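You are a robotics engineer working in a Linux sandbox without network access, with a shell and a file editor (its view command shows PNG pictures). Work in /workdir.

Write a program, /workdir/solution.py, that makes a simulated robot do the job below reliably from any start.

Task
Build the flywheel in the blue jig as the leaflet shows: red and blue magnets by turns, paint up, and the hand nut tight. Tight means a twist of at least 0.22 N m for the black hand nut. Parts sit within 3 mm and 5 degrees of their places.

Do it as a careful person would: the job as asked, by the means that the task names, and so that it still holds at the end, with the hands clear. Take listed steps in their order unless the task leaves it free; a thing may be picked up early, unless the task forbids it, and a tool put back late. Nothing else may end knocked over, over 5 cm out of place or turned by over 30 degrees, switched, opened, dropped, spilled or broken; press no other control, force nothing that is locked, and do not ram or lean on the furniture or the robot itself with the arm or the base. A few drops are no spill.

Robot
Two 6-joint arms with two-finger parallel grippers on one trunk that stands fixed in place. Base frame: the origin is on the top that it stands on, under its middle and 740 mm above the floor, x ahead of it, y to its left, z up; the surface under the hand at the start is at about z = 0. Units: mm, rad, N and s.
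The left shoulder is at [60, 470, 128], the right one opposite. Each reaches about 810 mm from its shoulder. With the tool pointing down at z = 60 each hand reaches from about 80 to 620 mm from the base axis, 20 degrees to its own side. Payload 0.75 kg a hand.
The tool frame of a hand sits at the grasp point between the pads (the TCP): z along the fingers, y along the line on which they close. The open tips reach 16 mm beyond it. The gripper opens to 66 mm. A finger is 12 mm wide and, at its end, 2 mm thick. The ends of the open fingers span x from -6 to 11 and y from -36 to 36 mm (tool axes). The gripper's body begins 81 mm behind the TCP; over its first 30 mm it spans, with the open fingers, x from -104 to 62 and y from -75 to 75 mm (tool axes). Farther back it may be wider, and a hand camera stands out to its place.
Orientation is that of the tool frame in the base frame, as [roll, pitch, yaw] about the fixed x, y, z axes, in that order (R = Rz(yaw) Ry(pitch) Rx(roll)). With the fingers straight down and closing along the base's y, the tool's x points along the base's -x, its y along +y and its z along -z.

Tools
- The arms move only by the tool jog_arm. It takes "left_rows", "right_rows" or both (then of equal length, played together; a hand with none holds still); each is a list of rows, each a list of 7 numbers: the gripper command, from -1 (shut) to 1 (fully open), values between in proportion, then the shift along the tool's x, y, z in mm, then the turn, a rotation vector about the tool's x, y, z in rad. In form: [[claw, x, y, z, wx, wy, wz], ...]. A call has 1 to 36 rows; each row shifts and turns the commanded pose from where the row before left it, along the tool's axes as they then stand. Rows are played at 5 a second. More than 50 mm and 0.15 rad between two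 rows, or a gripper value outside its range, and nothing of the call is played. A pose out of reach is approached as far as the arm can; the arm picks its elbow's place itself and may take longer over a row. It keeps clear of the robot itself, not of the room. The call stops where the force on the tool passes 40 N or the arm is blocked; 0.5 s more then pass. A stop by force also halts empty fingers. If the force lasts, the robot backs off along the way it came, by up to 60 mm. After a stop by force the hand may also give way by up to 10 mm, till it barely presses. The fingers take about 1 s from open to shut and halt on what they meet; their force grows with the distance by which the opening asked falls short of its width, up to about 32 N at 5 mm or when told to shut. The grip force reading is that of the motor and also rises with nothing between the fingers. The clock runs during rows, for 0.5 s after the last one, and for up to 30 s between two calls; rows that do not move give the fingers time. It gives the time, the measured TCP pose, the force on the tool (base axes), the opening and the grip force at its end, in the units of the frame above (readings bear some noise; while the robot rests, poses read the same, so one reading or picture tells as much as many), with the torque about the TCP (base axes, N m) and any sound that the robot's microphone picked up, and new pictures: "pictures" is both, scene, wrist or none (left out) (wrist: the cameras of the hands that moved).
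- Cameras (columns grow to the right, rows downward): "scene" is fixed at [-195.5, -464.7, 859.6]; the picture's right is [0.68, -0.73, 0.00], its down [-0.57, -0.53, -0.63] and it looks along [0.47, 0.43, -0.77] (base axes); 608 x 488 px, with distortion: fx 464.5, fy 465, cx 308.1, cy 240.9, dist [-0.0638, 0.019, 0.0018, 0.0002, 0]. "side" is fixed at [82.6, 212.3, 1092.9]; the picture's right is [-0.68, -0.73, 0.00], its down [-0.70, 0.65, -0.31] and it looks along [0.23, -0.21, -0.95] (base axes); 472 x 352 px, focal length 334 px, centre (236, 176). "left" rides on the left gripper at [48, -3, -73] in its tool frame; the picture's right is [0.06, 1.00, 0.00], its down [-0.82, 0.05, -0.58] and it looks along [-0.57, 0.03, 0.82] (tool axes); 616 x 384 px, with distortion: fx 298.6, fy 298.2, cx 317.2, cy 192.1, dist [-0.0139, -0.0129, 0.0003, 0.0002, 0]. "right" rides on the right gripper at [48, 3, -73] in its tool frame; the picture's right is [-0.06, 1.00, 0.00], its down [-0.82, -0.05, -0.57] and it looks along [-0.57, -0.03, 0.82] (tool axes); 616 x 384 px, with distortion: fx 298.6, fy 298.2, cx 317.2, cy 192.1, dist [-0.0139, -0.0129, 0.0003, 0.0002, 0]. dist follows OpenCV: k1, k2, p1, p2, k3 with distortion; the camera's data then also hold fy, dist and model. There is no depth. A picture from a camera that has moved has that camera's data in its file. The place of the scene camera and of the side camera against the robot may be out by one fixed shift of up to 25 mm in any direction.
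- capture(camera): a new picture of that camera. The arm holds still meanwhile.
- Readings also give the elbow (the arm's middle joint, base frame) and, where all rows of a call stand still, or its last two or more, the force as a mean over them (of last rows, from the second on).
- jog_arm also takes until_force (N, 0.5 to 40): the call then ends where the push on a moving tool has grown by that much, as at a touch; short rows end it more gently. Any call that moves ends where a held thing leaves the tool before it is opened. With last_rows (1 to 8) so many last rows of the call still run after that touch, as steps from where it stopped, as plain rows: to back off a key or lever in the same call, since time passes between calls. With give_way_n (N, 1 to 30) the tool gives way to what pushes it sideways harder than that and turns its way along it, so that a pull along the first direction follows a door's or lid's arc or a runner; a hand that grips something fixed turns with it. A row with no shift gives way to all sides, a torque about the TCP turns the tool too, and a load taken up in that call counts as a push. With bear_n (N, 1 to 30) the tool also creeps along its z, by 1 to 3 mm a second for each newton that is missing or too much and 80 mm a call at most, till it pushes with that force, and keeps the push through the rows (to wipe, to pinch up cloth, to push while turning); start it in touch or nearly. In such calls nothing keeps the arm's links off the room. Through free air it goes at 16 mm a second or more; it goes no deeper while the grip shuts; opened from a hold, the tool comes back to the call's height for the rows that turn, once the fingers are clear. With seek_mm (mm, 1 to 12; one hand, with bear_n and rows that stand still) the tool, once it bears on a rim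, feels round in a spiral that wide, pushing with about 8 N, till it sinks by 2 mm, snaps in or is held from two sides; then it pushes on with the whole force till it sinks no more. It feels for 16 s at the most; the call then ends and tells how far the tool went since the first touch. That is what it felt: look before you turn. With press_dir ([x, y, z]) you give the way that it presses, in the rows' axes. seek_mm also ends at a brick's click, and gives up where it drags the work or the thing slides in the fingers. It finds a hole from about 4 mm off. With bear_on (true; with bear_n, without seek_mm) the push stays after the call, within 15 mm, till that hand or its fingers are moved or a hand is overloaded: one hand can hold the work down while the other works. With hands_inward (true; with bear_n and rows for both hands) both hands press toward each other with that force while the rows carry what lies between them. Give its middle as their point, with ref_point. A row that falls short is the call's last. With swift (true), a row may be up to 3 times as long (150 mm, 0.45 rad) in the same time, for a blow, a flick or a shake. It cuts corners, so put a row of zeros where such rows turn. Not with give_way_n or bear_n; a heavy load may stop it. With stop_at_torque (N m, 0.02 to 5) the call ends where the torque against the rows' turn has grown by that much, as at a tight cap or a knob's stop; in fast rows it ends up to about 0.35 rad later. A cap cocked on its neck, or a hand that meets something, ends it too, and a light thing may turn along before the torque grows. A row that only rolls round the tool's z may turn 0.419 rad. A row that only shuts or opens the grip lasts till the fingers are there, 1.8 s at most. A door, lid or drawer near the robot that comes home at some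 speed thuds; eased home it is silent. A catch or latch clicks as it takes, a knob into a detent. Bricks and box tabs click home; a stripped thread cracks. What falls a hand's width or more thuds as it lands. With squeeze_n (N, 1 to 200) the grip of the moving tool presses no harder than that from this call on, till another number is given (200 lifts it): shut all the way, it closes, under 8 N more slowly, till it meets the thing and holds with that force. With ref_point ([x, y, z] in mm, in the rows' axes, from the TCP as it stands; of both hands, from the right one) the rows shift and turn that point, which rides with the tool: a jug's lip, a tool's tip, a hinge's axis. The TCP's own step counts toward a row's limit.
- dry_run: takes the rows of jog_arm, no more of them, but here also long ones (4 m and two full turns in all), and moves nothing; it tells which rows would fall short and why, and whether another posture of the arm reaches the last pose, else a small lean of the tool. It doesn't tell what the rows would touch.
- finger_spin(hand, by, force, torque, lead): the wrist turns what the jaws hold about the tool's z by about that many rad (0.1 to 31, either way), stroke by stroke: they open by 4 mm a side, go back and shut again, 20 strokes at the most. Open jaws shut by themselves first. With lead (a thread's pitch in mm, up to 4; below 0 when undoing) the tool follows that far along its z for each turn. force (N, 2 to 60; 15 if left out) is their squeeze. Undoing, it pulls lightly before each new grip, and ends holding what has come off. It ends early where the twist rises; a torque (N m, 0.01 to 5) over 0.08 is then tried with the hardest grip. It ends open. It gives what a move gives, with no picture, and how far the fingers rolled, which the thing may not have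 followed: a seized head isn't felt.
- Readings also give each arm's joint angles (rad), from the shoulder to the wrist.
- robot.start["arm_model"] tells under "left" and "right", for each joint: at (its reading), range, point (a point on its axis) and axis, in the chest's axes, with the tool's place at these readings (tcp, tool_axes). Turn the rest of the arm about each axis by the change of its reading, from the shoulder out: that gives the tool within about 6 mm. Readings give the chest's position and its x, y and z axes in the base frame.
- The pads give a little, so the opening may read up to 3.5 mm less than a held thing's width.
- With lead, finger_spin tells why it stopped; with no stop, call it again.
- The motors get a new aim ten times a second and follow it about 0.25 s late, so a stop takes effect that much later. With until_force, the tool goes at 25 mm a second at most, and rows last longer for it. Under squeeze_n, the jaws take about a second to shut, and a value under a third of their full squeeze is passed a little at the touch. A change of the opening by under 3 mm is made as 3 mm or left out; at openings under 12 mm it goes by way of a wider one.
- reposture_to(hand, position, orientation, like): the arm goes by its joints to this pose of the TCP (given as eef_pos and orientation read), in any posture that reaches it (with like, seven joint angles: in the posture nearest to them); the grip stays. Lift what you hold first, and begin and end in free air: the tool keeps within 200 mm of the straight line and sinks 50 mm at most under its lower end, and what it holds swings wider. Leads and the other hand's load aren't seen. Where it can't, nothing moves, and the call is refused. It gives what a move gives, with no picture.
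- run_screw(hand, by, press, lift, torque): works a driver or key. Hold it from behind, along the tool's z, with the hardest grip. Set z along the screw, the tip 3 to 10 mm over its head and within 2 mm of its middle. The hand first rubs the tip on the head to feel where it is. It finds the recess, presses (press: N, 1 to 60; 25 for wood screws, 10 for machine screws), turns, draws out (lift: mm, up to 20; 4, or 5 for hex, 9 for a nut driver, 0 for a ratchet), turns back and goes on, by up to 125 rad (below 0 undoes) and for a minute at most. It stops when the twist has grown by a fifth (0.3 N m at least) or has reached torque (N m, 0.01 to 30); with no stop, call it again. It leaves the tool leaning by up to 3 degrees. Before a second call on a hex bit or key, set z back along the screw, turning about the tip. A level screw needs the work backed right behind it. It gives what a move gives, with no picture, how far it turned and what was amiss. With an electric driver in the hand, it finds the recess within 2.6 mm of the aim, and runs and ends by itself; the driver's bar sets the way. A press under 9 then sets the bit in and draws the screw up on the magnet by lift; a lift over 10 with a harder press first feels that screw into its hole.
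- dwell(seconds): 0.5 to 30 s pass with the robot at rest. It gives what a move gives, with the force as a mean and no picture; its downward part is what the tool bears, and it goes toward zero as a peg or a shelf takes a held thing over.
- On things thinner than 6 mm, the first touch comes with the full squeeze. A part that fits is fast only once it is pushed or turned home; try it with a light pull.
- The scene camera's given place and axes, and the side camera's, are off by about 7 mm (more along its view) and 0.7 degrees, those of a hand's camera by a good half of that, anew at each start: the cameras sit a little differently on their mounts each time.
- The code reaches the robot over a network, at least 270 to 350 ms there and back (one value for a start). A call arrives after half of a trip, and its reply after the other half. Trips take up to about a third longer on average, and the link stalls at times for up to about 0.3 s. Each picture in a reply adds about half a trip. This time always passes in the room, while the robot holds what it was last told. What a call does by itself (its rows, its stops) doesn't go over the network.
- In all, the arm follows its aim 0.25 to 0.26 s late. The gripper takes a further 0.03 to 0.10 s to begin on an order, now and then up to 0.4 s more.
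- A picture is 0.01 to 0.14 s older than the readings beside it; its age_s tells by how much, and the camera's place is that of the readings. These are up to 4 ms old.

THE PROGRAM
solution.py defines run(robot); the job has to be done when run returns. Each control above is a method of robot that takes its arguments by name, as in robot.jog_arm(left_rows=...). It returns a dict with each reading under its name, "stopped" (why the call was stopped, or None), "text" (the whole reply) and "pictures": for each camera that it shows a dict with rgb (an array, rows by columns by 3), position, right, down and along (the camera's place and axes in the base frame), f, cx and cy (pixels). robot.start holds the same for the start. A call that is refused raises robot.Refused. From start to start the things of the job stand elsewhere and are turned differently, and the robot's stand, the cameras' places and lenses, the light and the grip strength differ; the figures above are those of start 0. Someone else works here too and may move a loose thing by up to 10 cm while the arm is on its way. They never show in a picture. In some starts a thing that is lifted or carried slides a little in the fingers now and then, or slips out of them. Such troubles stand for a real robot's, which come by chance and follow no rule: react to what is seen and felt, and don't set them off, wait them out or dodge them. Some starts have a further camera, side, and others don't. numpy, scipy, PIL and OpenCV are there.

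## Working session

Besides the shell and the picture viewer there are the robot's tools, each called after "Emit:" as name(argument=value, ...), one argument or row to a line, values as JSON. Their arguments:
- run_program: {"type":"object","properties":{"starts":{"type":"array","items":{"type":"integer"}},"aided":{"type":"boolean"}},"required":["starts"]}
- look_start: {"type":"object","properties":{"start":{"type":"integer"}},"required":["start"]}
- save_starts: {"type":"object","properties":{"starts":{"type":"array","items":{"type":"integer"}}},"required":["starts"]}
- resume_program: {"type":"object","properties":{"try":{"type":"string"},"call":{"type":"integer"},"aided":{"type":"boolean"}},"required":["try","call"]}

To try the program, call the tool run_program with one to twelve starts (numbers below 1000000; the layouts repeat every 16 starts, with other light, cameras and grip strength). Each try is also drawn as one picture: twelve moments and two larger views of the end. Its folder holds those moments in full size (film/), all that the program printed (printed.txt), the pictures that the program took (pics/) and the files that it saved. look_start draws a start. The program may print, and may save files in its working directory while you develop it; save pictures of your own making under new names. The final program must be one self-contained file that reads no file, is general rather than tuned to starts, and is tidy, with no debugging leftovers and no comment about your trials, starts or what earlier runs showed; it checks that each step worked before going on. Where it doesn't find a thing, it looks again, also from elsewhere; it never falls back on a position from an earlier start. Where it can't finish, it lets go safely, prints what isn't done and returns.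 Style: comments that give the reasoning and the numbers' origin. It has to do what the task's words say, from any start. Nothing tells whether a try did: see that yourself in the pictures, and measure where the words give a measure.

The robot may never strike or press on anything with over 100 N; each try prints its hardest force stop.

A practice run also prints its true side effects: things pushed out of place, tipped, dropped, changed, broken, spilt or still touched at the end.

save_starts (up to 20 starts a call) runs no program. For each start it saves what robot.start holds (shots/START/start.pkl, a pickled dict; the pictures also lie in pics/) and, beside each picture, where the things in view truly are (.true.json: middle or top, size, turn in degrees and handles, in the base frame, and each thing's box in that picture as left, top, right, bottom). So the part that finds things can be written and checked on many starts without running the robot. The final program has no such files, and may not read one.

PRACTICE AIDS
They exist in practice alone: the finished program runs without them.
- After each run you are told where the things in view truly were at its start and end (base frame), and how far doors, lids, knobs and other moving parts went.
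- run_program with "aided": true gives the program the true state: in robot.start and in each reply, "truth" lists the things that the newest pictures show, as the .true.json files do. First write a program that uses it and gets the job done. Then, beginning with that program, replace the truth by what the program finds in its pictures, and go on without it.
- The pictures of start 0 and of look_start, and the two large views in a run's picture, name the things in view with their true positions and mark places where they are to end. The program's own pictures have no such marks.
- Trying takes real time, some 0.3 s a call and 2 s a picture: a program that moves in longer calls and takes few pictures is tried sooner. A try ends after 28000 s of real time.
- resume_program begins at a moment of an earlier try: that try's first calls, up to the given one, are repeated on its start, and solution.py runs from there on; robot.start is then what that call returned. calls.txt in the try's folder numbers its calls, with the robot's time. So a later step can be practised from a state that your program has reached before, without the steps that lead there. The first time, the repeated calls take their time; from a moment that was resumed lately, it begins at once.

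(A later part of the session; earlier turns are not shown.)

```bash
cd /workdir; sed -n 1,380p src/i_*
```

```text
# --------------------------------------------------------------------- job

# Paces in mm a row: an empty hand, a laden one, near things, and into a fit.
BRISK, LADEN, NEAR, GENTLE = 46, 32, 14, 6
# Where a part is tried, aside of where its fit seems to be (mm). The fits' mouths catch it
# from 0.7 to 1.5 mm off, and the arm lands about 0.7 mm from its aim.
PECKS = np.vstack([np.zeros((3, 2)), ring_of(1, 0, 6)[[0, 3, 1, 4, 2, 5], :2], np.zeros((3, 2))])
# The nut's thread (mm a turn), and the wrist's range for a stroke.
LEAD, STROKE_START, STROKE_END = 1.25, -2.25, 2.75
# The twist to reach, in N m: the 0.22 that is asked for, the wrist's friction of up to 0.15, and a margin.
TIGHT = .55


class Worker:
    """Moves and looks with one arm at a time, while the other waits out of the way."""

    def __init__(self, robot):
        self.robot, self.rig = robot, Rig(robot)
        self.bench = Bench(self.rig.calibration)
        self.planner = Planner(self.rig.calibration, self.bench)
        self.hand, self.parked = "left", set()
        self.held = None
        self.gripped = None  # the held part's fit when it was last seen to move in the fingers

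    @property
    def arm(self):
        return self.rig.arms[self.hand]

    def tool(self):
        return self.rig.tool(self.hand)

    def move(self, poses, pace, **options):
        self.rig.straight(self.hand, poses, pace, **options)

    def travel(self, goal, opening=None, look=False):
        points = swept_points(max(self.arm.opening, opening or 0), self.held)
        path = self.planner.route(self.hand, self.tool(), goal, points)
        self.parked.discard(self.hand)
        self.rig.follow(self.hand, path, LADEN if self.held else BRISK, opening, look)

    def withdraw(self):
        """Rises straight up till the hand, with its fingers open, and its load are over all that is near."""
        tool, points = self.tool(), swept_points(FULL_OPENING, self.held)
        tops = [apply(pose, shape.corners)[:, 2].max() for shape, pose in self.bench.obstacles()
                if shape.distance(apply(inverse(pose), tool[:3, 3] * (1, 1, 0) + UP)) < 40]
        level = min(max(tops, default=0), STUD_TOP + 10) + 12
        self.rig.follow(self.hand, self.planner.raised(self.hand, tool, points, max(level, 40)), NEAR)

    def park(self):
        """Before its own shoulder a hand is beyond the other's reach."""
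        if self.hand not in self.parked:
            self.travel(shift(*SHOULDER[self.hand][:2]) @ shift(240, 0, 200) @ downward(0, 0), FULL_OPENING)
            self.parked.add(self.hand)

    def use(self, hand):
        if hand != self.hand:
            self.park()
            self.hand = hand

    def look_at(self, points, distance, like=None, **wishes):
        like = self.tool() if like is None else like
        tool = self.planner.view_pose(self.hand, np.reshape(points, (-1, 3)), distance, like, **wishes)
        if tool is None:
            raise Trouble("there is no place to look from")
        self.travel(tool, FULL_OPENING, look=True)
        return self.rig.view

    def sweep(self, hand, points, weights, height, least):
        """Yields views of the table, each time the one that shows most of the weighted points for the way
        to it, till none shows `least`. What has been seen loses its weight."""
        self.use(hand)
        picture, tools = self.rig.look(hand).picture, self.planner.lookouts(hand, height)
        cameras = tools @ self.rig.calibration.mount(hand)
        local = apply(inverse(cameras), points)
        uv = picture.pixels(local)
        # A rivet can be made out from up to 130 mm farther than straight below the camera.
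        shown = (picture.inside(uv, 20) & (sample(cv2.erode(picture.free, np.ones((25, 25))), uv) > 0)
                 & (norm(local) < height + 200) & (local[..., 2] > 0))
        joints = self.rig.calibration.joints(hand, tools)
        while True:
            gains = shown @ weights
            best = (gains / (1.5 + (abs(joints - self.arm.q) * (2, 2, 2, 1, 1, 1)).max(1))).argmax()
            if gains[best] < least:
                return
            with suppress(Trouble):
                self.travel(tools[best], FULL_OPENING, look=True)
                weights[shown[best]] *= .5 * self.bench.hidden(points[shown[best]], cameras[best, :3, 3]) + .03
                yield self.rig.view
            shown[best] = False


class Surveyor(Worker):
    """Finds the jig, calibrates the arms on it and finds the parts."""

    def find_jig(self):
        pictures = self.robot.start["pictures"]
        for hand in SIDE:
            if not self.rig.place_camera(hand, pictures[hand]):
                self.use(hand)
                self.park()
                self.rig.place_camera(hand, self.rig.look(hand).data)
        fixed = [name for name in ("scene", "side") if name in pictures]
        support, pose = max((self.bench.spot_jig(Picture(pictures[name])) for name in fixed), key=lambda f: f[0])
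        if support < .6:
            for hand in SIDE:
                self.use(hand)
                self.park()
            support, pose = max((self.bench.spot_jig(Picture(self.robot.capture(camera=name)["pictures"][name]))
                                 for name in fixed), key=lambda f: f[0])
        if support < .5:
            raise Defeat("the jig wasn't found")
        self.bench.add_fixture("jig", JIG, pose)

    def calibrate(self, hand, turns_and_pitches):
        """Views of the jig with the wrist turned and pitched in several ways tell the joints' errors apart."""
        self.use(hand)
        views, good = [], 0
        for count, (turn, pitch) in enumerate(np.array(turns_and_pitches * 2) * DEG):
            if count >= len(turns_and_pitches) and good > 2:
                break
            middle = apply(self.bench.jig(), JIG.middle)
            bearing = np.arctan2(*(middle - SHOULDER[hand])[1::-1])
            with suppress(Trouble):
                views.append(self.look_at(middle, 210, downward(bearing + turn, pitch)))
                good += self.bench.measure(views[-1], "jig")
        if good < 2:
            raise Defeat(f"the {hand} arm couldn't be calibrated")
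        return views

    def table_points(self):
        points = apply(self.bench.jig(), grid(*(np.arange(*ends, 30) for ends in AREA.T), [10]))
        return points[clearance(shift(*points.T), np.zeros((1, 4)), self.bench.furniture(), -50) > 0]

    def survey(self):
        bench = self.bench
        self.find_jig()
        views = self.calibrate("right", [(0, -5), (50, 25), (110, 0), (-40, 20), (-100, 0)])
        for aside in (0, -90, 90):
            if bench.leaflet is None:
                with suppress(Trouble):
                    views.append(self.look_at(apply(bench.jig(), (185, aside, 20)), 300, downward(0, 25 * DEG)))
                    bench.find_leaflet(views[-1:])
        points = self.table_points()
        weights = np.ones(len(points))
        for hand in ("right", "left"):
            if hand == "left":
                views += self.calibrate("left", [(0, 0), (-60, 10), (60, 10)])
            for view in self.sweep(hand, points, weights, 170, 9):
                bench.measure(view, "jig")
                views.append(view)
            if hand == "right":
                for name, shape in (("magnet rack", MAGNET_RACK), ("rivet rack", RIVET_RACK)):
                    bench.find_rack(views, name, shape)
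                    for view in views if name in bench.fixtures else ():
                        bench.measure(view, name)
                        view.picture.forget()
        self.rig.calibration.fix("jig")
        log("survey", len(views), "views; jig", pose_text(bench.jig()), [(n, pose_text(inverse(bench.jig()) @ p)) for n, p in zip("mr", [p for _, p in bench.racks()])], "leaflet", None if bench.leaflet is None else pose_text(inverse(bench.jig()) @ bench.leaflet))  #DEV
        for kind in KINDS.values():
            bench.scan(views, kind, sum(len(step.seats) for step in STEPS if step.name == kind.name))
        log_parts(self)  #DEV

    def refit(self, view, part, poses, reach, lean=1, turn=6):
        """The best fit of a loose part from these poses. Far from the jig the calibration may be out by
        some mm in height, which the apparent size of the large parts shows."""
        kind = part.kind
        sighting = view.update().sighting(kind.shape, self.bench.screens(part.middle(), part))
        pose = sighting.search(poses, reach)[0][1]
        fit = sighting.best(shift(z=[-3, 0, 3] if kind.large else [0]) @ pose, 4, spread(2, 1 + kind.large, lean, turn))
        if turn > 2:
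            fit.pose = kind.turned(sighting, fit.pose)
        log("   fit", kind.name, "%.2f = %.2f %.2f, %.2f" % (fit.mark, fit.likeness, fit.support, fit.seen), pose_text(fit.pose), pose_text(difference(part.pose, fit.pose, kind.shape.middle)))  #DEV
        snap("fit %s t%.0f" % (kind.name, tilt(fit.pose) / DEG), sighting, fit.pose)  #DEV
        return fit

    def guesses(self, view, part):
        """Yields a fit for each way that a part may rest, the usual ones first, with how much it counts."""
        kind, fits = part.kind, []
        reach = 14 + .2 * kind.shape.radius
        for attitude in (None, *kind.tumbled):
            for poses in self.bench.standings(kind, part.middle(), attitude):
                fits.append(self.refit(view, part, poses, reach))
                yield fits[-1], 1 if attitude is None else .9
        fits.append(self.refit(view, part, [part.pose], reach))
        yield fits[-1], .85
        for fit in sorted(fits, key=lambda f: -f.mark)[:2]:
            yield self.refit(view, part, kind.leaning(fit.pose), 8, lean=5), .8

    def examine(self, part, like=None):
        """Looks closely at a loose part and fits it anew; returns whether it is there. Where one
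        view leaves a doubt, a second one settles it, as a wrong guess has the wrong parallax."""
        distance, guesses = 125 + part.kind.shape.radius, []
        view = self.look_at(part.middle(), distance, like, but=part)
        for fit, weight in self.guesses(view, part):
            if weight == 1 and fit.mark > .45:
                part.pose, part.likeness = fit.pose, 1 + fit.mark
                return True
            guesses.append((fit.mark * weight, weight, fit.pose))
        guesses = sorted(guesses, key=lambda guess: -guess[0])[:4]
        if guesses[0][0] < .12:
            return False
        middle = apply(guesses[0][2], part.kind.shape.middle)
        view = self.look_at(middle, distance, but=part, slant=25 * DEG, unlike=[view.picture.pose])
        fits = [self.refit(view, part, [pose], 2.5, 1 if weight > .8 else 3, 2) for _, weight, pose in guesses]
        marks = [np.sqrt(first * fit.mark * weight) for (first, weight, _), fit in zip(guesses, fits)]
        log("   marks", np.array(marks))  #DEV
        if max(marks) > .2:
            part.pose, part.likeness = fits[np.argmax(marks)].pose, 1 + max(marks)
        return max(marks) > .2

    def confirm(self, parts):
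        """Takes the first of these finds that a closer look bears out into the list of loose parts."""
        for part in parts:
            log("  found", part.kind.name, "%.2f" % part.likeness, pose_text(part.pose))  #DEV
            with suppress(Trouble):
                if self.examine(part):
                    self.bench.loose.append(part)
                    return True
            self.bench.mistaken.append(part)
        return False

    def search(self, kind, near, radius):
        """Searches the table within about that radius of a point for one more part of the kind."""
        log("SEARCH", kind.name, near, radius)  #DEV
        points, bench = self.table_points(), self.bench
        weights = np.exp(-.5 * (norm(points - near) / radius) ** 4)
        for hand in sorted(SIDE, key=lambda hand: norm(SHOULDER[hand] - near) - 200 * (hand == self.hand)):
            views, candidates = [], []
            for view in self.sweep(hand, points, weights, 130, 1.5) if weights.sum() > 6 else ():
                views.append(view)
                new = bench.candidates(view, kind, thorough=True)
                candidates += new
                if self.confirm(bench.judge(kind, [c for c in new if c[0] > .58], views)[:1]):
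                    return True
            if self.confirm(bench.judge(kind, candidates, views)[:2 + len(views) // 4]):
                return True
        return False


class Handler(Surveyor):
    """Takes parts up and puts them down."""

    def sense(self, anew=False):
        """The held part's fit in the newest picture, and whether it has slid or swung in the fingers.
        What lies behind it has edges too, so only a clearly better fit counts as such a change."""
        held, kind = self.held, self.held.kind
        sighting = self.rig.view.update().in_hand(kind.shape, self.bench.screens(apply(self.tool(), held.middle())))
        loose = np.array([1, .3, 1, (2 + 2 * kind.large) * DEG, 3 * DEG, 3 * DEG])
        fit, changed = sighting.refine(held.pose, loose if anew else loose / 2, self.gripped.pose, COARSE[3:]), anew
        if anew or fit.support < self.gripped.support - .1:
            # A ring that hangs by its wall pries the jaws apart, by 7 degrees and more; other parts swing between the pads.
            changes = grid(range(-12, 13, 4), range(-12, 13, 3) if held.hold.round_axis else [0], [0])
            if fit.support < .5:
                swings = range(-6, 7, 6) if held.hold.round_axis else range(-78, 79, 6)
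                changes = np.vstack([changes, grid(swings, range(-9, 10, 3) if held.hold.round_axis else [0], [0, 5])])
            pads = shift(PAD_MIDDLE, 0, TIP - 3)
            other = sighting.best([pads @ shift(z=z) @ rot(1, a * DEG) @ rot(0, b * DEG) @ inverse(pads) @ held.pose
                                   for a, b, z in changes], 4, loose)
            log("    searched %.2f %.0f vs %.2f %.0f" % (other.support, other.evidence, fit.support, fit.evidence), pose_text(difference(held.pose, other.pose, kind.shape.middle)), level=2)  #DEV
            if other.evidence > fit.evidence + 6 and other.support > fit.support + .05:
                fit, changed = other, True
        log("   feel %.2f %.2f" % (fit.support, fit.seen), pose_text(difference(held.pose, fit.pose, kind.shape.middle)), "*" * changed)  #DEV
        snap("feel " + kind.name, sighting, fit.pose)  #DEV
        return (fit, changed) if fit.support > .35 else (Fit(held.pose), False)

    def feel(self, anew=False):
        """Notes how the held part, hanging free, sits in the fingers."""
        fit, changed = self.sense(anew)
        self.held.pose = fit.pose
        if changed:
            self.gripped = fit

    def closes_on(self, hold):
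        """Shuts the fingers. The pads give, so the opening may read up to 3.5 mm short."""
        width = self.rig.grip(self.hand, 0)
        log("   grip %.1f of %.1f" % (width, hold.width))  #DEV
        return max(hold.width - 4.5, .8) < width < hold.width + 3

    def pick(self, part, plan):
        kind, grasp = part.kind, part.pose @ plan.grip
        part.shunned += (grasp,)
        rise = part.corners()[:, 2].max() + 10 - apply(grasp, hand_points(plan.opening))[:, 2].min()
        self.travel(shift(z=rise) @ grasp, plan.opening, look=True)
        fit = self.refit(self.rig.view, part, [part.pose], 5, turn=2)
        if fit.mark < .1:
            raise Trouble(f"the {kind.name} has gone")
        part.pose = fit.pose
        grasp = part.pose @ plan.grip
        self.move([shift(z=rise - 4) @ grasp, grasp], NEAR, touching=True)
        for allowed in (1.3, 2):
            miss = difference(self.tool(), grasp, (0, 0, TIP))[:3]
            log("   at", miss)  #DEV
            if norm(miss) > 5:
                raise Trouble("the fingers met something")
            if norm(miss) > allowed:
                self.move(grasp, NEAR, touching=True)
        if not self.closes_on(plan.hold):
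            part.misses += 1
            raise Trouble(f"the fingers didn't close on the {kind.name}")
        # The pads centre the part along their closing line.
        in_hand = inverse(self.tool()) @ part.pose
        in_hand = shift(y=(inverse(plan.grip) - in_hand)[1] @ np.r_[plan.grip[:3, 3], 1]) @ in_hand
        self.bench.loose.remove(part)
        self.held, self.gripped = Part(kind, in_hand, tries=part.tries, hold=plan.hold), Fit(in_hand, np.ones(1))
        self.arm.load = [(5, self.held.middle(), kind.mass)]
        self.move(shift(z=28) @ self.tool(), NEAR, look=True)
        self.feel(anew=True)

    def release(self, extra=0.):
        opening, self.held, self.arm.load = self.held.hold.width + RELEASE + .5 + extra, None, []
        self.rig.grip(self.hand, opening)
        self.withdraw()

    def aim(self, pose):
        """The tool's pose that puts the held part there."""
        return pose @ inverse(self.held.pose)

    def put_down(self, pose):
        held = self.held
        self.travel(self.aim(shift(z=15) @ pose), look=True)
        self.feel()
        # Aiming a little too low makes sure that the part stands before it is let go; a small one would swing.
        self.move([self.aim(shift(z=z) @ pose) for z in (8, -2 if held.kind.large else -.5)], GENTLE, touching=True)
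        log("   put down", pose_text(difference(pose, self.tool() @ held.pose)))  #DEV
        self.bench.loose.append(Part(held.kind, shift(*(self.tool() @ held.pose - pose)[:2, 3]) @ pose, 2, held.tries))
        self.release(10)

    def lay_down(self):
        """Puts the held part on a free place: upright, else on its side, else as it hangs in the fingers."""
        held, kind = self.held, self.held.kind
        for attitude in (None, *kind.tumbled[:2]):
            for plan in self.planner.stagings(self.hand, held, attitude):
                return self.put_down(plan.spot)
        for spot in self.planner.free_spots([self.hand], kind.shape.bound + 15):
            tool = downward(np.arctan2(*(spot - SHOULDER[self.hand])[1::-1]), 0)
            lowest = apply(tool, np.vstack([held.corners(), hand_points(0)]))[:, 2].min()
            return self.put_down(shift(*(spot - apply(tool, held.middle()))[:2], 1 - lowest) @ tool @ held.pose)
        raise Defeat(f"there is no room to put the {kind.name} down")


class Fitter(Handler):
    """Sets parts into the jig and checks them there."""

    def sight_jig(self, but=None):
        """Where the jig is by the newest picture, for the arm as it stands now, and what else may hide things in it."""
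        view, bench = self.rig.view.update(), self.bench
        screens = [(self.held.kind.shape, view.tool @ self.held.pose)] if self.held else []
        sighting, fit = bench.sight(view, "jig", screens + ([(but.kind.shape, bench.jig() @ but.pose)] if but else []), but)
        log("   jig %.2f %.2f" % (fit.support, fit.seen), pose_text(difference(bench.jig(), fit.pose, (0, 0, 45))))  #DEV
        snap("jig", sighting, fit.pose)  #DEV
        return fit.pose if fit.support > .4 else bench.jig()

    def in_jig(self, jig, part):
        """A part that has been set in, as the newest picture shows it in the frame of that pose of the jig."""
        view = self.rig.view
        screens = [(self.held.kind.shape, inverse(jig) @ view.tool @ self.held.pose)] if self.held else []
        return Sighting(view.picture, inverse(jig) @ view.picture.pose, part.kind.shape, self.bench.assembly(part) + screens)

    def sight_seat(self, step):
        """Measures the held part, the jig, and the part that guides the held one, which has some play and
        may have been pushed round. Returns the jig's pose."""
        self.feel()
        jig, guide = self.sight_jig(), self.bench.guide(step)
        if guide:
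            sighting = self.in_jig(jig, guide)
            fit = sighting.refine(guide.pose, spread(.15, .3, .05, 1), tolerances=COARSE[4:])
            log("   guide %.2f %.2f" % (fit.support, fit.seen), pose_text(difference(guide.seat, fit.pose)))  #DEV
            snap("guide", sighting, fit.pose)  #DEV
            if fit.support > .45:
                guide.settle(fit.pose)
        return jig

    def release_height(self, place):
        """How far over its seat the held part is when the fingers can go no deeper."""
        heights = np.arange(0, self.held.kind.entry - 2, .5)
        rooms = clearance(self.aim(shift(z=heights) @ place), swept_points(self.held.hold.width + RELEASE), self.bench.built())
        return heights[np.argmax(rooms >= min(1, rooms.max()))]
```

```bash
cd /workdir; sed -n 381,730p src/i_*
```

```text
    def approach(self, place):
        """Comes to 6 mm over the fit from well above it. The part then goes sideways only while it is clear,
        and each joint's play is taken up the same way as on the last stretch."""
        entry, height = self.held.kind.entry, difference(place, self.tool() @ self.held.pose)[2]
        rise = max(entry + 14 - height, 0)
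        self.move([shift(z=rise) @ self.tool()] * int(rise > 2)
                  + [self.aim(shift(z=z) @ place) for z in (height + rise - 5, entry + 6)], NEAR, look=True)

    def depth(self, place):
        """How far the held part, which may be tipped by what it touches, still is over its seat."""
        pose = inverse(place) @ self.tool() @ self.sense()[0].pose
        log("   depth %.1f" % self.held.kind.rise(pose), pose_text(difference(np.eye(4), pose)))  #DEV
        return self.held.kind.rise(pose) if tilt(pose) < 10 * DEG else np.inf

    def enter(self, place):
        """Lowers the held part into the mouth of its fit; returns whether it went in. The soft arm presses
        with a few newtons only where it doesn't. The nut is turned on the stud, which helps it find the thread."""
        entry, spins = self.held.kind.entry, self.held.hold.spins
        heights = entry + 2.5, entry - 4.5 if entry > 8 else -1
        self.move([self.aim(shift(z=z) @ place) for z in heights], GENTLE, touching=True, look=not spins)
        start = self.arm.q[5]
        if spins:
            self.rig.roll(self.hand, STROKE_END - start, LEAD, look=True, stop_at_torque=.3)
        entered = self.depth(place) < entry - 1.5
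        if spins and not entered:
            self.rig.roll(self.hand, start - self.arm.q[5], LEAD)
        return entered

    def sink(self, place):
        """Takes the held part on down as far as the fingers can; returns whether it got there."""
        height = self.release_height(place)
        for push in (0 if height else 1, 3):
            self.move(self.aim(shift(z=height - push) @ place), GENTLE, touching=True, look=True)
            log("   sink to", height)  #DEV
            if self.depth(place) < height + 3.5:
                return True
        return False

    def insert(self, step, seat):
        """Sets the held part in. Where it sits up on an edge, it is lifted and tried again."""
        held, kind, bench = self.held, self.held.kind, self.bench
        self.travel(self.aim(bench.jig() @ shift(z=kind.hover) @ bench.offset(step) @ seat), look=True)
        held.seat = seat
        for attempt in range(2 * len(PECKS)):
            jig = self.sight_seat(step)
            place = jig @ bench.offset(step) @ seat
            miss = difference(place, self.tool() @ held.pose)
            log("   over", pose_text(miss))  #DEV
            if norm(miss[3:]) > 10 * DEG or held.misses >= kind.patience:
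                break
            if attempt and norm(miss[:2]) < 3 and norm(miss[3:]) < 3 * DEG and miss[2] > kind.entry + 2.5:
                aside = shift(*PECKS[held.misses % len(PECKS)])
                # Once it is in, it is steered to the leaflet's place, which takes its guide round with it.
                inner = jig @ shift(*bench.offset(step)[:2, 3]) @ seat
                if self.enter(aside @ place) and (held.hold.spins or kind.entry < 8 or self.sink(aside @ inner)):
                    bench.seated.append(Part(kind, bench.offset(step) @ seat, tries=held.tries, seat=seat))
                    return self.release()
                held.misses += 1
            self.approach(place)
        raise Trouble(f"the {kind.name} won't go in")

    def inspect(self, part):
        """Looks at a part that has been set in, from the side so that its height shows."""
        corners = part.kind.shape.corners
        top = corners[corners[:, 2] > corners[:, 2].max() - 1]
        view = self.look_at(apply(self.bench.jig() @ part.pose, top[::1 + len(top) // 10]), 130 + part.kind.shape.radius,
                            but=part, slant=38 * DEG, unlike=part.shunned)
        part.shunned += (view.picture.pose,)
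        return self.in_jig(self.sight_jig(part), part)

    def check(self, part):
        """The part's fit in its seat, and the best one for it standing proud or askew."""
        kind, sighting = part.kind, self.inspect(part)
        seated = sighting.refine(part.pose, spread(.45, .4, .3, 2), tolerances=COARSE[4:])
        seated.likeness = sighting.slide(seated.pose, .1)[0]
        poses = [*shift(z=np.arange(3, kind.entry + 3, 2)) @ part.pose]
        if kind.large:
            poses += [*(shift(z=[0, kind.entry / 2])[:, None] @ kind.leaning(part.pose, (3, 6, 10))).reshape(-1, 4, 4)]
        proud = sighting.best(poses, 1.5, spread(.7, 1.5, 2.5, 3))
        log("   check seated %.2f = %.2f %.2f, %.2f" % (seated.mark, seated.likeness, seated.support, seated.seen), pose_text(difference(part.seat, seated.pose)), "proud %.2f = %.2f %.2f" % (proud.mark, proud.likeness, proud.support), pose_text(difference(part.seat, proud.pose)))  #DEV
        snap("check " + kind.name, sighting, seated.pose)  #DEV
        snap("check proud", sighting, proud.pose)  #DEV
        return seated, proud

    def press(self, part, pose):
        """Presses a part home with the shut fingers, where it stands highest in that pose.
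        Returns whether they got down to where its top belongs."""
        kind = part.kind
        top = kind.tops[apply(pose, kind.tops)[:, 2].argmax()]
        tool = self.planner.press_pose(self.hand, apply(self.bench.jig() @ part.pose, top), part)
        if tool is None:
            return False
        height = max(apply(pose, top)[2] - apply(part.pose, top)[2], 0)
        self.travel(shift(z=max(height, kind.entry) + 10) @ tool, 0, look=True)
        tool = self.sight_jig(part) @ inverse(self.bench.jig()) @ tool
        self.move(shift(z=height + 5) @ tool, NEAR, touching=True)
        # Going 5 mm beyond what the fingers touch presses with 5 to 15 N.
        for _ in range(8):
            goal = max(height - 5, -3.5)
            self.move(shift(z=goal) @ tool, GENTLE, touching=True)
            height = difference(tool, self.tool(), (PAD_MIDDLE, 0, TIP))[2]
            log("   pressed to %.1f of %.1f" % (height, goal))  #DEV
            if goal < -3 or height > goal + 3.5:
                break
        self.withdraw()
        return height < 1.8

    def take_out(self, part, fit):
        """Counts a part that isn't in its seat as loose again."""
        log("TAKE OUT", part.kind.name)  #DEV
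        self.bench.seated.remove(part)
        if fit.mark > .2:
            self.bench.loose.append(Part(part.kind, self.bench.jig() @ fit.pose, 9, part.tries))
        else:
            self.search(part.kind, self.bench.jig()[:3, 3], 120)

    def settle(self, part):
        """Makes sure that a part which has been let go sits in its seat."""
        seated, proud = self.check(part)
        better = proud.mark > 1.15 * seated.mark and part.kind.rise(inverse(part.seat) @ proud.pose) > 3
        if seated.mark > (.08 if part.firm else .15) and (part.firm or not better):
            part.settle(seated.pose)
            part.checked = True
        elif part.misses < 2:
            part.misses += 1
            part.firm = part.firm or self.press(part, proud.pose if better else part.pose)
        elif part.kind.name == "nut":
            raise Defeat("the nut is tight, but doesn't seem to be down on the bar")
        else:
            self.take_out(part, proud)

    def stroke_start(self, tools):
        """Of these poses of the tool, the one from which the wrist can turn farthest."""
        angles = self.rig.calibration.joints(self.hand, tools)[:, 5]
        best = abs(angles - STROKE_START).argmin()
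        return best, angles[best]

    def tighten(self):
        """Turns on in small steps till the twist is reached; returns whether it was."""
        for count in range(30):
            self.rig.roll(self.hand, .025)
            log("   twist %.2f q6 %.3f" % (self.arm.twist, self.arm.q[5]), level=2)  #DEV
            if self.arm.twist > TIGHT:
                return True
            if self.arm.q[5] > 3 or count > 12 and self.arm.twist < .2:
                break
        return False

    def screw(self, nut):
        """Runs the nut down the stud stroke by stroke, each time gripped in two of its notches, and tightens it."""
        kind, hold, sighting = nut.kind, nut.kind.holds[0], self.inspect(nut)
        poses = shift(z=np.arange(0, 14, 2))[:, None] @ nut.seat @ turns(6, 60 * DEG)
        fit = sighting.best(poses.reshape(-1, 4, 4), 1.5, spread(.5, 1.5, 1.5, 5))
        log("   nut %.2f" % fit.mark, pose_text(difference(nut.seat, fit.pose)))  #DEV
        snap("nut", sighting, fit.pose)  #DEV
        if fit.mark < .12 or fit.pose[2, 3] > nut.seat[2, 3] + kind.entry + 1:
            nut.misses += 1
            return self.take_out(nut, fit) if nut.misses > 1 else None
        nut.pose, jig = shift(z=fit.pose[2, 3]) @ rot(2, heading(fit.pose)), self.bench.jig()
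        # The thread is six turns long, which makes eight strokes.
        for stroke in range(12):
            grips = inverse(jig) @ hold_poses(hold, Part(kind, jig @ nut.pose), None)
            best, start = self.stroke_start(jig @ grips)
            if stroke:
                self.rig.roll(self.hand, start - self.arm.q[5])
            else:
                self.travel(jig @ shift(z=24) @ grips[best], hold.width + 13, look=True)
                jig = self.sight_jig()
            self.move([jig @ shift(z=z) @ grips[best] for z in ([0] if stroke else [18, 0])], NEAR, touching=True)
            log("   stroke", stroke, pose_text(difference(jig @ grips[best], self.tool())), "nut %.1f" % (nut.pose[2, 3] - nut.seat[2, 3]))  #DEV
            if not self.closes_on(hold):
                raise Trouble("the fingers didn't close on the nut")
            start, left = self.arm.q[5], nut.pose[2, 3] - nut.seat[2, 3]
            # Near the end the wrist goes slower, as the stop comes late.
            if self.rig.roll(self.hand, STROKE_END - start, LEAD, pace=1 if left > 3 else .5, stop_at_torque=.15):
                nut.firm = self.tighten()
            turn = self.arm.q[5] - start
            down = left if nut.firm else min(LEAD * turn / (2 * np.pi), left)
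            nut.pose = shift(z=-down) @ rot(2, -turn) @ nut.pose
            log("   turned %.2f" % turn, "twist %.2f" % self.arm.twist)  #DEV
            self.rig.grip(self.hand, hold.width + 13)
            if nut.firm:
                break
        self.withdraw()


class Builder(Fitter):
    """Follows the leaflet."""

    def seating(self, part, seats, hands):
        """The best plan that takes a part straight into a seat, or None."""
        kind = part.kind
        order = np.arange(len(seats)) // kind.symmetry * (.6 if kind.name == "rivet" else 0)
        plans = [self.planner.plan(hand, part, self.bench.jig() @ shift(z=kind.drop) @ seats, order, True) for hand in hands]
        return min((plan for plan in plans if plan), key=lambda plan: plan.cost + (plan.hand == "left"), default=None)

    def staging(self, part, seats, hands):
        """The best plan that stands a part on the table, where a new grip can take it into a seat, or None."""
        found = []
        for hand in hands:
            for plan in islice(self.planner.stagings(hand, part), 5):
                staged = Part(part.kind, plan.spot)
                with self.bench.without(part):
                    onward = self.seating(staged, seats, SIDE)
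                if onward:
                    plan.cost += onward.cost
                    found.append(plan)
                if sum(plan.hand == hand for plan in found) > 1:
                    break
        return min(found, key=lambda plan: plan.cost, default=None)

    def choose(self, part, seats, hands):
        """The plan for a part, or None. A detour has to be much easier than the straight way."""
        direct = self.seating(part, seats, hands)
        if direct and direct.cost < 4 + 3 * part.tries:
            return direct
        detour = self.staging(part, seats, hands)
        if not direct and not detour and not part.hold:
            # What can't be stood up at once, as when it is upside down, is first laid on its side.
            plans = (plan for hand in hands for attitude in part.kind.tumbled[:2] for plan in self.planner.stagings(hand, part, attitude))
            return next(plans, None)
        return detour if detour and (not direct or detour.cost < direct.cost + 1 - 3 * part.tries) else direct

    def fetch(self, step):
        """Takes up a part for the step, if it is where it was last seen."""
        kind, bench = KINDS[step.name], self.bench
        parts = [part for part in bench.loose if part.kind is kind]
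        if not parts:
            for _ in range(2):
                if self.search(kind, bench.jig()[:3, 3], 600):
                    return
                bench.mistaken = []
            raise Defeat(f"no {kind.name} was found")
        part = max(parts, key=lambda p: p.likeness - len(p.shunned) / 3)
        seats = bench.offset(step) @ bench.free_seats(step)
        hands = sorted(SIDE, key=lambda hand: norm(SHOULDER[hand] - part.middle()))
        plan = self.choose(part, seats, hands)
        log("PART", kind.name, "%.2f" % part.likeness, pose_text(part.pose), plan and (plan.hand, round(float(plan.cost), 1)))  #DEV
        self.use(plan.hand if plan else hands[0])
        if part.misses > 2 or not self.examine(part, part.pose @ plan.grip if plan else None):
            # It was a stain, or someone has moved it, by 100 mm at most.
            bench.loose.remove(part)
            bench.mistaken.append(part)
            self.search(kind, part.middle(), 120)
            return
        part.tries += 1
        plan = self.choose(part, seats, [self.hand])
        if not plan:
            part.misses, part.likeness = part.misses + 1, .2
            raise Trouble(f"the {kind.name} can't be reached")
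        log("   plan cost %.1f" % plan.cost, "lean %.0f" % (180 - tilt(part.pose @ plan.grip) / DEG), "opening", plan.opening, "goal", plan.goal if plan.spot is None else pose_text(plan.spot))  #DEV
        self.pick(part, plan)

    def deliver(self, step):
        """Sets the held part in, or puts it down for a better grip."""
        held, seats = self.held, self.bench.free_seats(step)
        plan = held.misses < held.kind.patience and self.choose(held, self.bench.offset(step) @ seats, [self.hand])
        log("   deliver", plan and ("cost %.1f" % plan.cost, pose_text(seats[plan.goal]) if plan.spot is None else "spot " + pose_text(plan.spot)))  #DEV
        if not plan:
            self.lay_down()
        elif plan.spot is not None:
            self.put_down(plan.spot)
        elif held.hold.spins:
            self.insert(step, seats[self.stroke_start(self.aim(self.bench.jig() @ seats))[0]])
        else:
            self.insert(step, seats[plan.goal])

    def recover(self):
        """Gets the hand clear after a trouble, and keeps hold of the part if it is still there."""
        held, where = self.held, self.tool()[:3, 3] * (1, 1, 0)
        if held and self.rig.grip(self.hand, 0) > max(held.hold.width - 4.5, .8):
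            held.seat = None
            self.withdraw()
            self.rig.look(self.hand)
            return self.feel(anew=True)
        self.held, self.arm.load = None, []
        if held and held.seat is not None:  # it fell over its seat, and may well be in it
            self.bench.seated.append(Part(held.kind, held.seat, tries=held.tries, seat=held.seat))
        if not held and not self.arm.asked and self.arm.opening > .8:
            self.rig.grip(self.hand, self.arm.opening + 2 * RELEASE)
        self.withdraw()
        if held and held.seat is None:
            self.search(held.kind, where, 120)

    def advance(self, step):
        """Does the next thing that the step needs. Returns whether the step was done already."""
        unchecked = [part for part in self.bench.seated if not part.checked]
        if self.held:
            self.deliver(step)
        elif unchecked and step.name == "nut" and not unchecked[0].firm:
            self.screw(unchecked[0])
        elif unchecked:
            self.settle(unchecked[0])
        elif len(self.bench.free_seats(step)):
            self.fetch(step)
        else:
            return True
        return False

    def build(self):
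        for step in STEPS:
            troubled = False
            for _ in range(10 * len(step.seats) + 20):
                dev_checkpoint(self, troubled)  #DEV
                try:
                    if troubled:
                        troubled = False
                        self.recover()
                    elif self.advance(step):
                        break
                except Trouble as trouble:
                    dev_trouble(trouble)  #DEV
                    troubled = True
            else:
                raise Defeat(f"the {step.name} couldn't be set in")

    def finish(self):
        """Puts down what is still held, and takes the hand clear."""
        for _ in range(3):
            with suppress(Trouble, Defeat):
                if self.held or not self.arm.asked:
                    self.recover()
                if self.held:
                    self.lay_down()
                self.withdraw()
                return self.park()

    def missing(self):
        counts = {step.name: len(step.seats) - sum(p.checked and p.kind.name == step.name for p in self.bench.seated) for step in STEPS}
        return ", ".join(f"{count} x {name}" for name, count in counts.items() if count)


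def run(robot):
    robot = dev_wrap(robot)  #DEV
    builder = Builder(robot)
    try:
        if not dev_resume(builder):  #DEV
            builder.survey()  #DEV
        builder.survey()  #FINAL
        builder.build()
        print("The flywheel is built and the nut is tight.")
    except (Trouble, Defeat) as trouble:
        print(f"Not done, because {trouble}. Not in place: {builder.missing()}.")
    finally:
        builder.finish()
        dev_end(builder)  #DEV
```

```bash
cd /workdir; cat build.py; cat dev/hooks.py; cat dev/plantest.py dev/plan2.py dev/off.py dev/ck.py dev/ed.py dev/lg.sh; free -m; nproc
```

```text
"""python3 build.py [final] [name=count ...] [resume=RUN:CALL]"""
import glob,sys,re
src=''.join(open(f).read() for f in sorted(glob.glob('/workdir/src/[a-z]_*.py')))
L=src.splitlines(True)
if 'final' in sys.argv:
    src=''.join(l.replace('  #FINAL','') for l in L if not l.rstrip().endswith('#DEV'))
else:
    src=''.join(l for l in L if not l.rstrip().endswith('#FINAL'))
    opt=dict(a.split('=') for a in sys.argv[1:] if '=' in a);res=opt.pop('resume',None);extra=opt.pop('extra',None)
    lim={k.replace('_',' '):int(v) for k,v in opt.items()}
    src+='\n\nDEV_LIMITS=%r\n'%lim+open('/workdir/dev/hooks.py').read()
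    if extra: src+='\n'+open('/workdir/dev/'+extra).read()
    if res:
        import base64,zlib
        run,call=res.split(':');f=glob.glob(f'/workdir/runs/{run}*/ck/{int(call):04d}.pkl')[0]
        src+='\n_D["resume"]=%r\n'%base64.b64encode(zlib.compress(open(f,'rb').read())).decode()
compile(src,'solution.py','exec')
open('/workdir/solution.py','w').write(src);print(len(src.splitlines()),'lines')
# development hooks, appended to the program by build.py
import os, sys, time, pickle, traceback
np.set_printoptions(precision=2, suppress=True, linewidth=200)
_D = dict(t=0., n=0, out=None, snaps=[], truth={}, replay=False, calls=0)
def pose_text(p):
    p = np.asarray(p)
    if p.shape == (4, 4): return "(%.1f %.1f %.1f t%.1f h%.1f)" % (*p[:3, 3], tilt(p) / DEG, heading(p) / DEG)
    return "[%.1f %.1f %.1f|%.1f %.1f %.1f]" % (*p[:3], *p[3:] / DEG)
def log(*a, level=1):
    if _D['out']: print(("%d %.0f" % (_D['calls'], _D['t'])) + (" ~" if level > 1 else ""), *a, file=_D['out'], flush=True)
def snap(tag, sighting, pose):
    if not _D['out'] or _D.get('nosnap'): return
    pic = sighting.picture; k = 2
    im = cv2.resize(pic.rgb[..., ::-1], None, fx=k, fy=k, interpolation=cv2.INTER_CUBIC)
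    if pose is not None:
        uv = sighting.drawn(pose, sighting.edges(pose))[0]; uv = (uv[sighting.usable(uv)] + .5) * k - .5
        for u in uv: cv2.circle(im, (int(round(u[0])), int(round(u[1]))), 1, (255, 0, 255), -1)
        if len(uv):
            x0, y0 = np.maximum(uv.min(0) - 50, 0).astype(int); x1, y1 = (uv.max(0) + 50).astype(int); im = im[y0:y1, x0:x1]
    os.makedirs(_D['dir'] + '/snaps', exist_ok=True)
    cv2.imwrite(_D['dir'] + '/snaps/%04d_%s.jpg' % (_D['calls'], tag.replace(' ', '_')), im[::-1, ::-1], [cv2.IMWRITE_JPEG_QUALITY, 88])
def log_parts(job):
    for p in job.bench.loose: log("  part", p.kind.name, "%.2f" % p.likeness, pose_text(p.pose))
class _Wrap:
    def __init__(s, robot):
        s.robot, s.start, s.Refused = robot, robot.start, robot.Refused
        s.f = None if _D['replay'] else open('replies.pkl', 'wb')
        if s.f: pickle.dump(('start', {}, robot.start), s.f)
    def __getattr__(s, name):
        def call(**kw):
            r = getattr(s.robot, name)(**kw); _D['calls'] += 1; _D['t'] = r.get('time_s', _D['t'])
            if s.f: pickle.dump((name, kw, r), s.f); s.f.flush()
            if _D['t'] > DEV_LIMITS.get('time', 1e9) and not _D.get('late'): _D['late'] = 1; raise Defeat('dev: time')
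            for t in r.get('truth') or []:
                key = (t['name'], *t['centre'], t.get('tilt'))
                if key not in _D['truth'] and _D['calls'] > 45: log("      truth", t['name'], t['centre'], 'yaw', t.get('yaw'), 'tilt', t.get('tilt'), level=2)
                _D['truth'][key] = 1
            return r
        return call
def dev_wrap(robot):
    if not _D['replay']: _D['out'] = open('out.txt', 'w'); _D['dir'] = '.'
    _D['c0'] = time.process_time()
    return _Wrap(robot)
def dev_end(job):
    log("END cpu %.0f" % (time.process_time() - _D['c0']))
    print("t", _D['t'], "cpu %.0f" % (time.process_time() - _D['c0']))
def _state(job):
    c, b = job.rig.calibration, job.bench
    def part(p):
        d = dict(p.__dict__); d['kind'] = p.kind.name; d['hold'] = p.hold and p.kind.holds.index(p.hold); return d
    return dict(calls=_D['calls'], cal=dict(c.__dict__), arms={h: dict(a.__dict__) for h, a in job.rig.arms.items()},
                fixtures=list(b.fixtures), leaflet=b.leaflet, lists={k: [part(p) for p in v] for k, v in b.__dict__.items() if isinstance(v, list)},
                held=job.held and part(job.held), job={k: v for k, v in job.__dict__.items() if k not in ('robot', 'rig', 'bench', 'planner', 'held')})
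def dev_checkpoint(job, troubled):
    if troubled or _D['replay']: return
    os.makedirs('ck', exist_ok=True); pickle.dump(_state(job), open('ck/%04d.pkl' % _D['calls'], 'wb'))
def dev_load(job, s):
    def part(d):
        k = KINDS[d['kind']]; p = Part(k, None); p.__dict__.update(d); p.kind = k; p.hold = None if d['hold'] is None else k.holds[d['hold']]; return p
    job.rig.calibration.__dict__.update(s['cal']); _D['calls'] = s['calls']
    for h, a in job.rig.arms.items(): a.__dict__.update(s['arms'][h])
    job.bench.fixtures = {n: {'jig': JIG, 'magnet rack': MAGNET_RACK, 'rivet rack': RIVET_RACK}[n] for n in s['fixtures']}
    job.bench.leaflet = s['leaflet']
    for k, v in s['lists'].items(): setattr(job.bench, k, [part(d) for d in v])
    job.held = s['held'] and part(s['held']); job.__dict__.update(s['job'])
def dev_resume(job):
    if 'state' in _D: s = _D['state']
    elif 'resume' in _D:
        import base64, zlib
        s = pickle.loads(zlib.decompress(base64.b64decode(_D['resume'])))
    else: return False
    dev_load(job, s); return True
def dev_trouble(trouble):
    log("TROUBLE", trouble); _D['troubles'] = _D.get('troubles', 0) + 1
    if _D['troubles'] > DEV_LIMITS.get('troubles', 12): raise Defeat("dev: too many troubles")
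def dev_examine_all(job):
    if not DEV_LIMITS.get('examine'): return
    for p in sorted(job.bench.loose, key=lambda p: -p.pose[1, 3]):
        try:
            job.use(min(SIDE, key=lambda h: norm(SHOULDER[h] - p.middle()))); log("EXAMINE", p.kind.name, pose_text(p.pose))
            log("  ->", job.examine(job.look_at(p.middle(), 135 + p.kind.shape.radius, None, p), p))
        except Trouble as t: log("TROUBLE", t)
from off import *
exec(open('hooks.py').read().split('def log')[0])
for s in map(int,sys.argv[1:]):
  d,rig,b,views=setup(s);t=time.time()
  for kind in KINDS.values(): b.scan(views,kind,COUNT.get(kind.name,1))
  print('  scan %.0f s'%(time.time()-t),' '.join('%s %.2f'%(p.kind.name[:3],p.likeness) for p in b.loose))
  pickle.dump((rig.calibration.__dict__,list(b.fixtures),b.leaflet,[(p.kind.name,p.pose,p.likeness) for p in b.loose],truths(d)),open(f'/workdir/dev/bench{s}.pkl','wb'))
"""plans on the benches stored by plantest.py"""
from off import *
exec(open('hooks.py').read().split('def log')[0])
def bench_job(s):
  rb=Fake();rb.start=load(s)['start'];job=Builder(rb);b=job.bench
  cal,fx,b.leaflet,loose,T=pickle.load(open(f'/workdir/dev/bench{s}.pkl','rb'));job.rig.calibration.__dict__.update(cal)
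  b.fixtures={n:{'jig':JIG,'magnet rack':MAGNET_RACK,'rivet rack':RIVET_RACK}[n] for n in fx};b.loose=[Part(KINDS[k],p,l) for k,p,l in loose]
  return job,T
if __name__=='__main__':
 for s in map(int,sys.argv[1:]):
  job,T=bench_job(s);b=job.bench;rig=job.rig;print(s,pose_text(b.jig()))
  for step in STEPS:
    kind=KINDS[step.name]
    for part in [p for p in b.loose if p.kind is kind]:
        t=time.time();seats=b.free_seats(step)
        plan=job.choose(part,seats,sorted(SIDE,key=lambda hand:norm(SHOULDER[hand]-part.middle())));k=0
        if not plan: print('  NO PLAN',kind.name,'%.2f'%part.likeness,pose_text(part.pose));b.loose.remove(part)
        else:
          t1=time.time();spot=plan.spot;msg=''
          job.hand=plan.hand;park=shift(*SHOULDER[job.hand][:2])@shift(240,0,200)@downward(0,0)
          v=job.planner.view_pose(plan.hand,part.middle()[None],125+kind.shape.radius,part.pose@plan.grip,part)
          try: job.planner.route(plan.hand,park,v,swept_points(66));job.planner.route(plan.hand,v,shift(z=30)@part.pose@plan.grip,swept_points(66))
          except Exception as e: msg='VIEW '+str(e)
          b.loose.remove(part);goal=(b.jig()@shift(z=kind.hover)@seats[plan.goal] if spot is None else spot)@plan.grip
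          try: path=job.planner.route(plan.hand,shift(z=28)@part.pose@plan.grip,goal,swept_points(plan.hold.width,Part(kind,inverse(plan.grip))));top=apply(rig.calibration.tool(plan.hand,path[5:-5])@inverse(plan.grip),(0,0,0))[:,2].min()
          except Trouble: top=-1
          if plan.cost>4.5 or spot is not None or top<0 or top>110 or msg: print(' ',kind.name,'%.2f'%part.likeness,pose_text(part.pose),plan.hand,'cost %.1f lean %.0f'%(plan.cost,180-tilt(part.pose@plan.grip)/DEG),plan.opening,'' if spot is None else 'STAGE','level %.0f'%top,msg)
          k=plan.goal if spot is None else 0
        p=Part(kind,seats[k],seat=seats[k]);b.seated.append(p)
from core import *
NAMES={'flywheel cup':'cup','flywheel hub':'hub','steel rivet':'rivet','magnet cage':'cage','red magnet':'red magnet','blue magnet':'blue magnet','magnet liner':'liner','clamp bar':'bar','hand nut':'nut','black hand nut':'nut'}
COUNT={'rivet':6,'red magnet':4,'blue magnet':4}
class Fake: pass
def truths(d):
    T={}
    for r in [d['start']]+d['log']:
        for t in r.get('truth',[]): T[(t['name'],tuple(t['centre']))]=t
    return list(T.values())
def setup(s):
    d=load(s);rb=Fake();rb.start=d['start'];rig=Rig(rb);b=Bench(rig.calibration)
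    for h in SIDE: assert rig.place_camera(h,d['start']['pictures'][h])
    sup,pose=b.spot_jig(Picture(d['start']['pictures']['scene']));print(s,'jig from scene %.2f'%sup,pose[:2,3],heading(pose)/DEG)
    b.add_fixture('jig',JIG,pose)
    views=[]
    for r in d['log']:
        if r['tag']=='odd': continue
        a=rig.arms[r['hand']];a.read(r);views.append(View(rig.calibration,a,r['pictures'][r['hand']]));views[-1].tag=r['tag']
    jv=[v for v in views if v.tag=='jig'];k=min(2,len(jv)-1);jv=jv[k:]+jv[:k]
    n=[b.measure(v,'jig') for v in jv+[v for v in views if v.tag!='jig']]
    right=[v for v in views if v.hand=='right'];b.find_leaflet(right)
    for name,shape in(('magnet rack',MAGNET_RACK),('rivet rack',RIVET_RACK)):
        b.find_rack(right,name,shape)
        if name in b.fixtures: n+=[b.measure(v,name) for v in right]
    rig.calibration.fix('jig')
    for v in views: v.picture.forget()
    print('  ',sum(n),'fits',[(inverse(b.jig())@p)[:2,3].round(1) for _,p in b.racks()+b.furniture()[-1:]])
    return d,rig,b,views
if __name__=='__main__':
  for s in map(int,sys.argv[1:]):
    t=time.time();d,rig,b,views=setup(s);t1=time.time();T=truths(d)
    for kind in KINDS.values():
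        n=COUNT.get(kind.name,1);got=b.scan(views,kind,n+3);tt=[x for x in T if NAMES[x['name']]==kind.name];out=[]
        b.loose=[p for p in b.loose if not any(p is g for g in got[n:])]
        for p in got:
            e=min([norm(p.middle()[:2]-x['centre'][:2]) for x in tt],default=-1)
            out.append('%.2f'%p.likeness+('' if 0<=e<15 else '?' if e<0 else '!(%d,%d)'%tuple(p.middle()[:2])))
        miss=[(x['centre'],x['tilt']) for x in tt if not any(norm(p.middle()[:2]-x['centre'][:2])<15 for p in got)]
        print('   ',kind.name,*out,'MISSED %s'%miss if miss else '',end=';')
    print('\n   time %.1f %.1f'%(t1-t,time.time()-t1))
"""job_at(run, call): job from the newest checkpoint <= call, with the readings and the view of that call"""
from core import *
from replay import records
import os
_log,_snap=log,snap
exec(open('/workdir/dev/hooks.py').read());_D['replay']=True
_R={}
def recs(run):
    if run not in _R: _R.clear();_R[run]=list(records(run))
    return _R[run]
class Fake: pass
def job_at(run,call,ck=None):
    R=recs(run);rb=Fake();rb.start=R[0][2];job=Builder(rb)
    cks=[int(os.path.basename(f)[:4]) for f in glob.glob(f'/workdir/runs/{run}/ck/*.pkl')]
    ck=ck or max([c for c in cks if c<=call] or [min(cks)])
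    dev_load(job,pickle.load(open(glob.glob(f'/workdir/runs/{run}/ck/%04d.pkl'%ck)[0],'rb')))
    r=R[call][2];h=next((h for h in SIDE if h+'_rows' in R[call][1]),job.hand);job.hand=h;job.rig.take_in(h,r);job.reply=r;_D['calls']=call
    return job
def pictured(run,a=0,b=10**9): return [i for i,r in enumerate(recs(run)) if a<=i<=b and i and r[2].get('pictures')]
def sub(f,a,b):
    f='/workdir/src/'+[n for n in __import__('os').listdir('/workdir/src') if n.startswith(f+'_')][0] if len(f)==1 else f
    s=open(f).read();assert s.count(a)==1,(f,a,s.count(a));open(f,'w').write(s.replace(a,b))
def between(f,a,b,new):
    f='/workdir/src/'+[n for n in __import__('os').listdir('/workdir/src') if n.startswith(f+'_')][0] if len(f)==1 else f
    s=open(f).read();assert s.count(a)==1,(f,a,s.count(a));i=s.index(a);j=s.index(b,i+len(a)) if b else len(s);open(f,'w').write(s[:i]+new+s[j:])
#!/bin/bash
# lg.sh RUN [from_call] [to_call] [extra grep -v]
awk -v a=${2:-0} -v b=${3:-99999} '$1>=a && $1<=b' /workdir/runs/$1*/out.txt | grep -v " ~ " | grep -v "measure\|  part \| jig 0\| feel ${4}" | cut -c1-150
               total        used        free      shared  buff/cache   available
Mem:            3984         347        3525          13         340        3637
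Swap:              0           0           0
2
```

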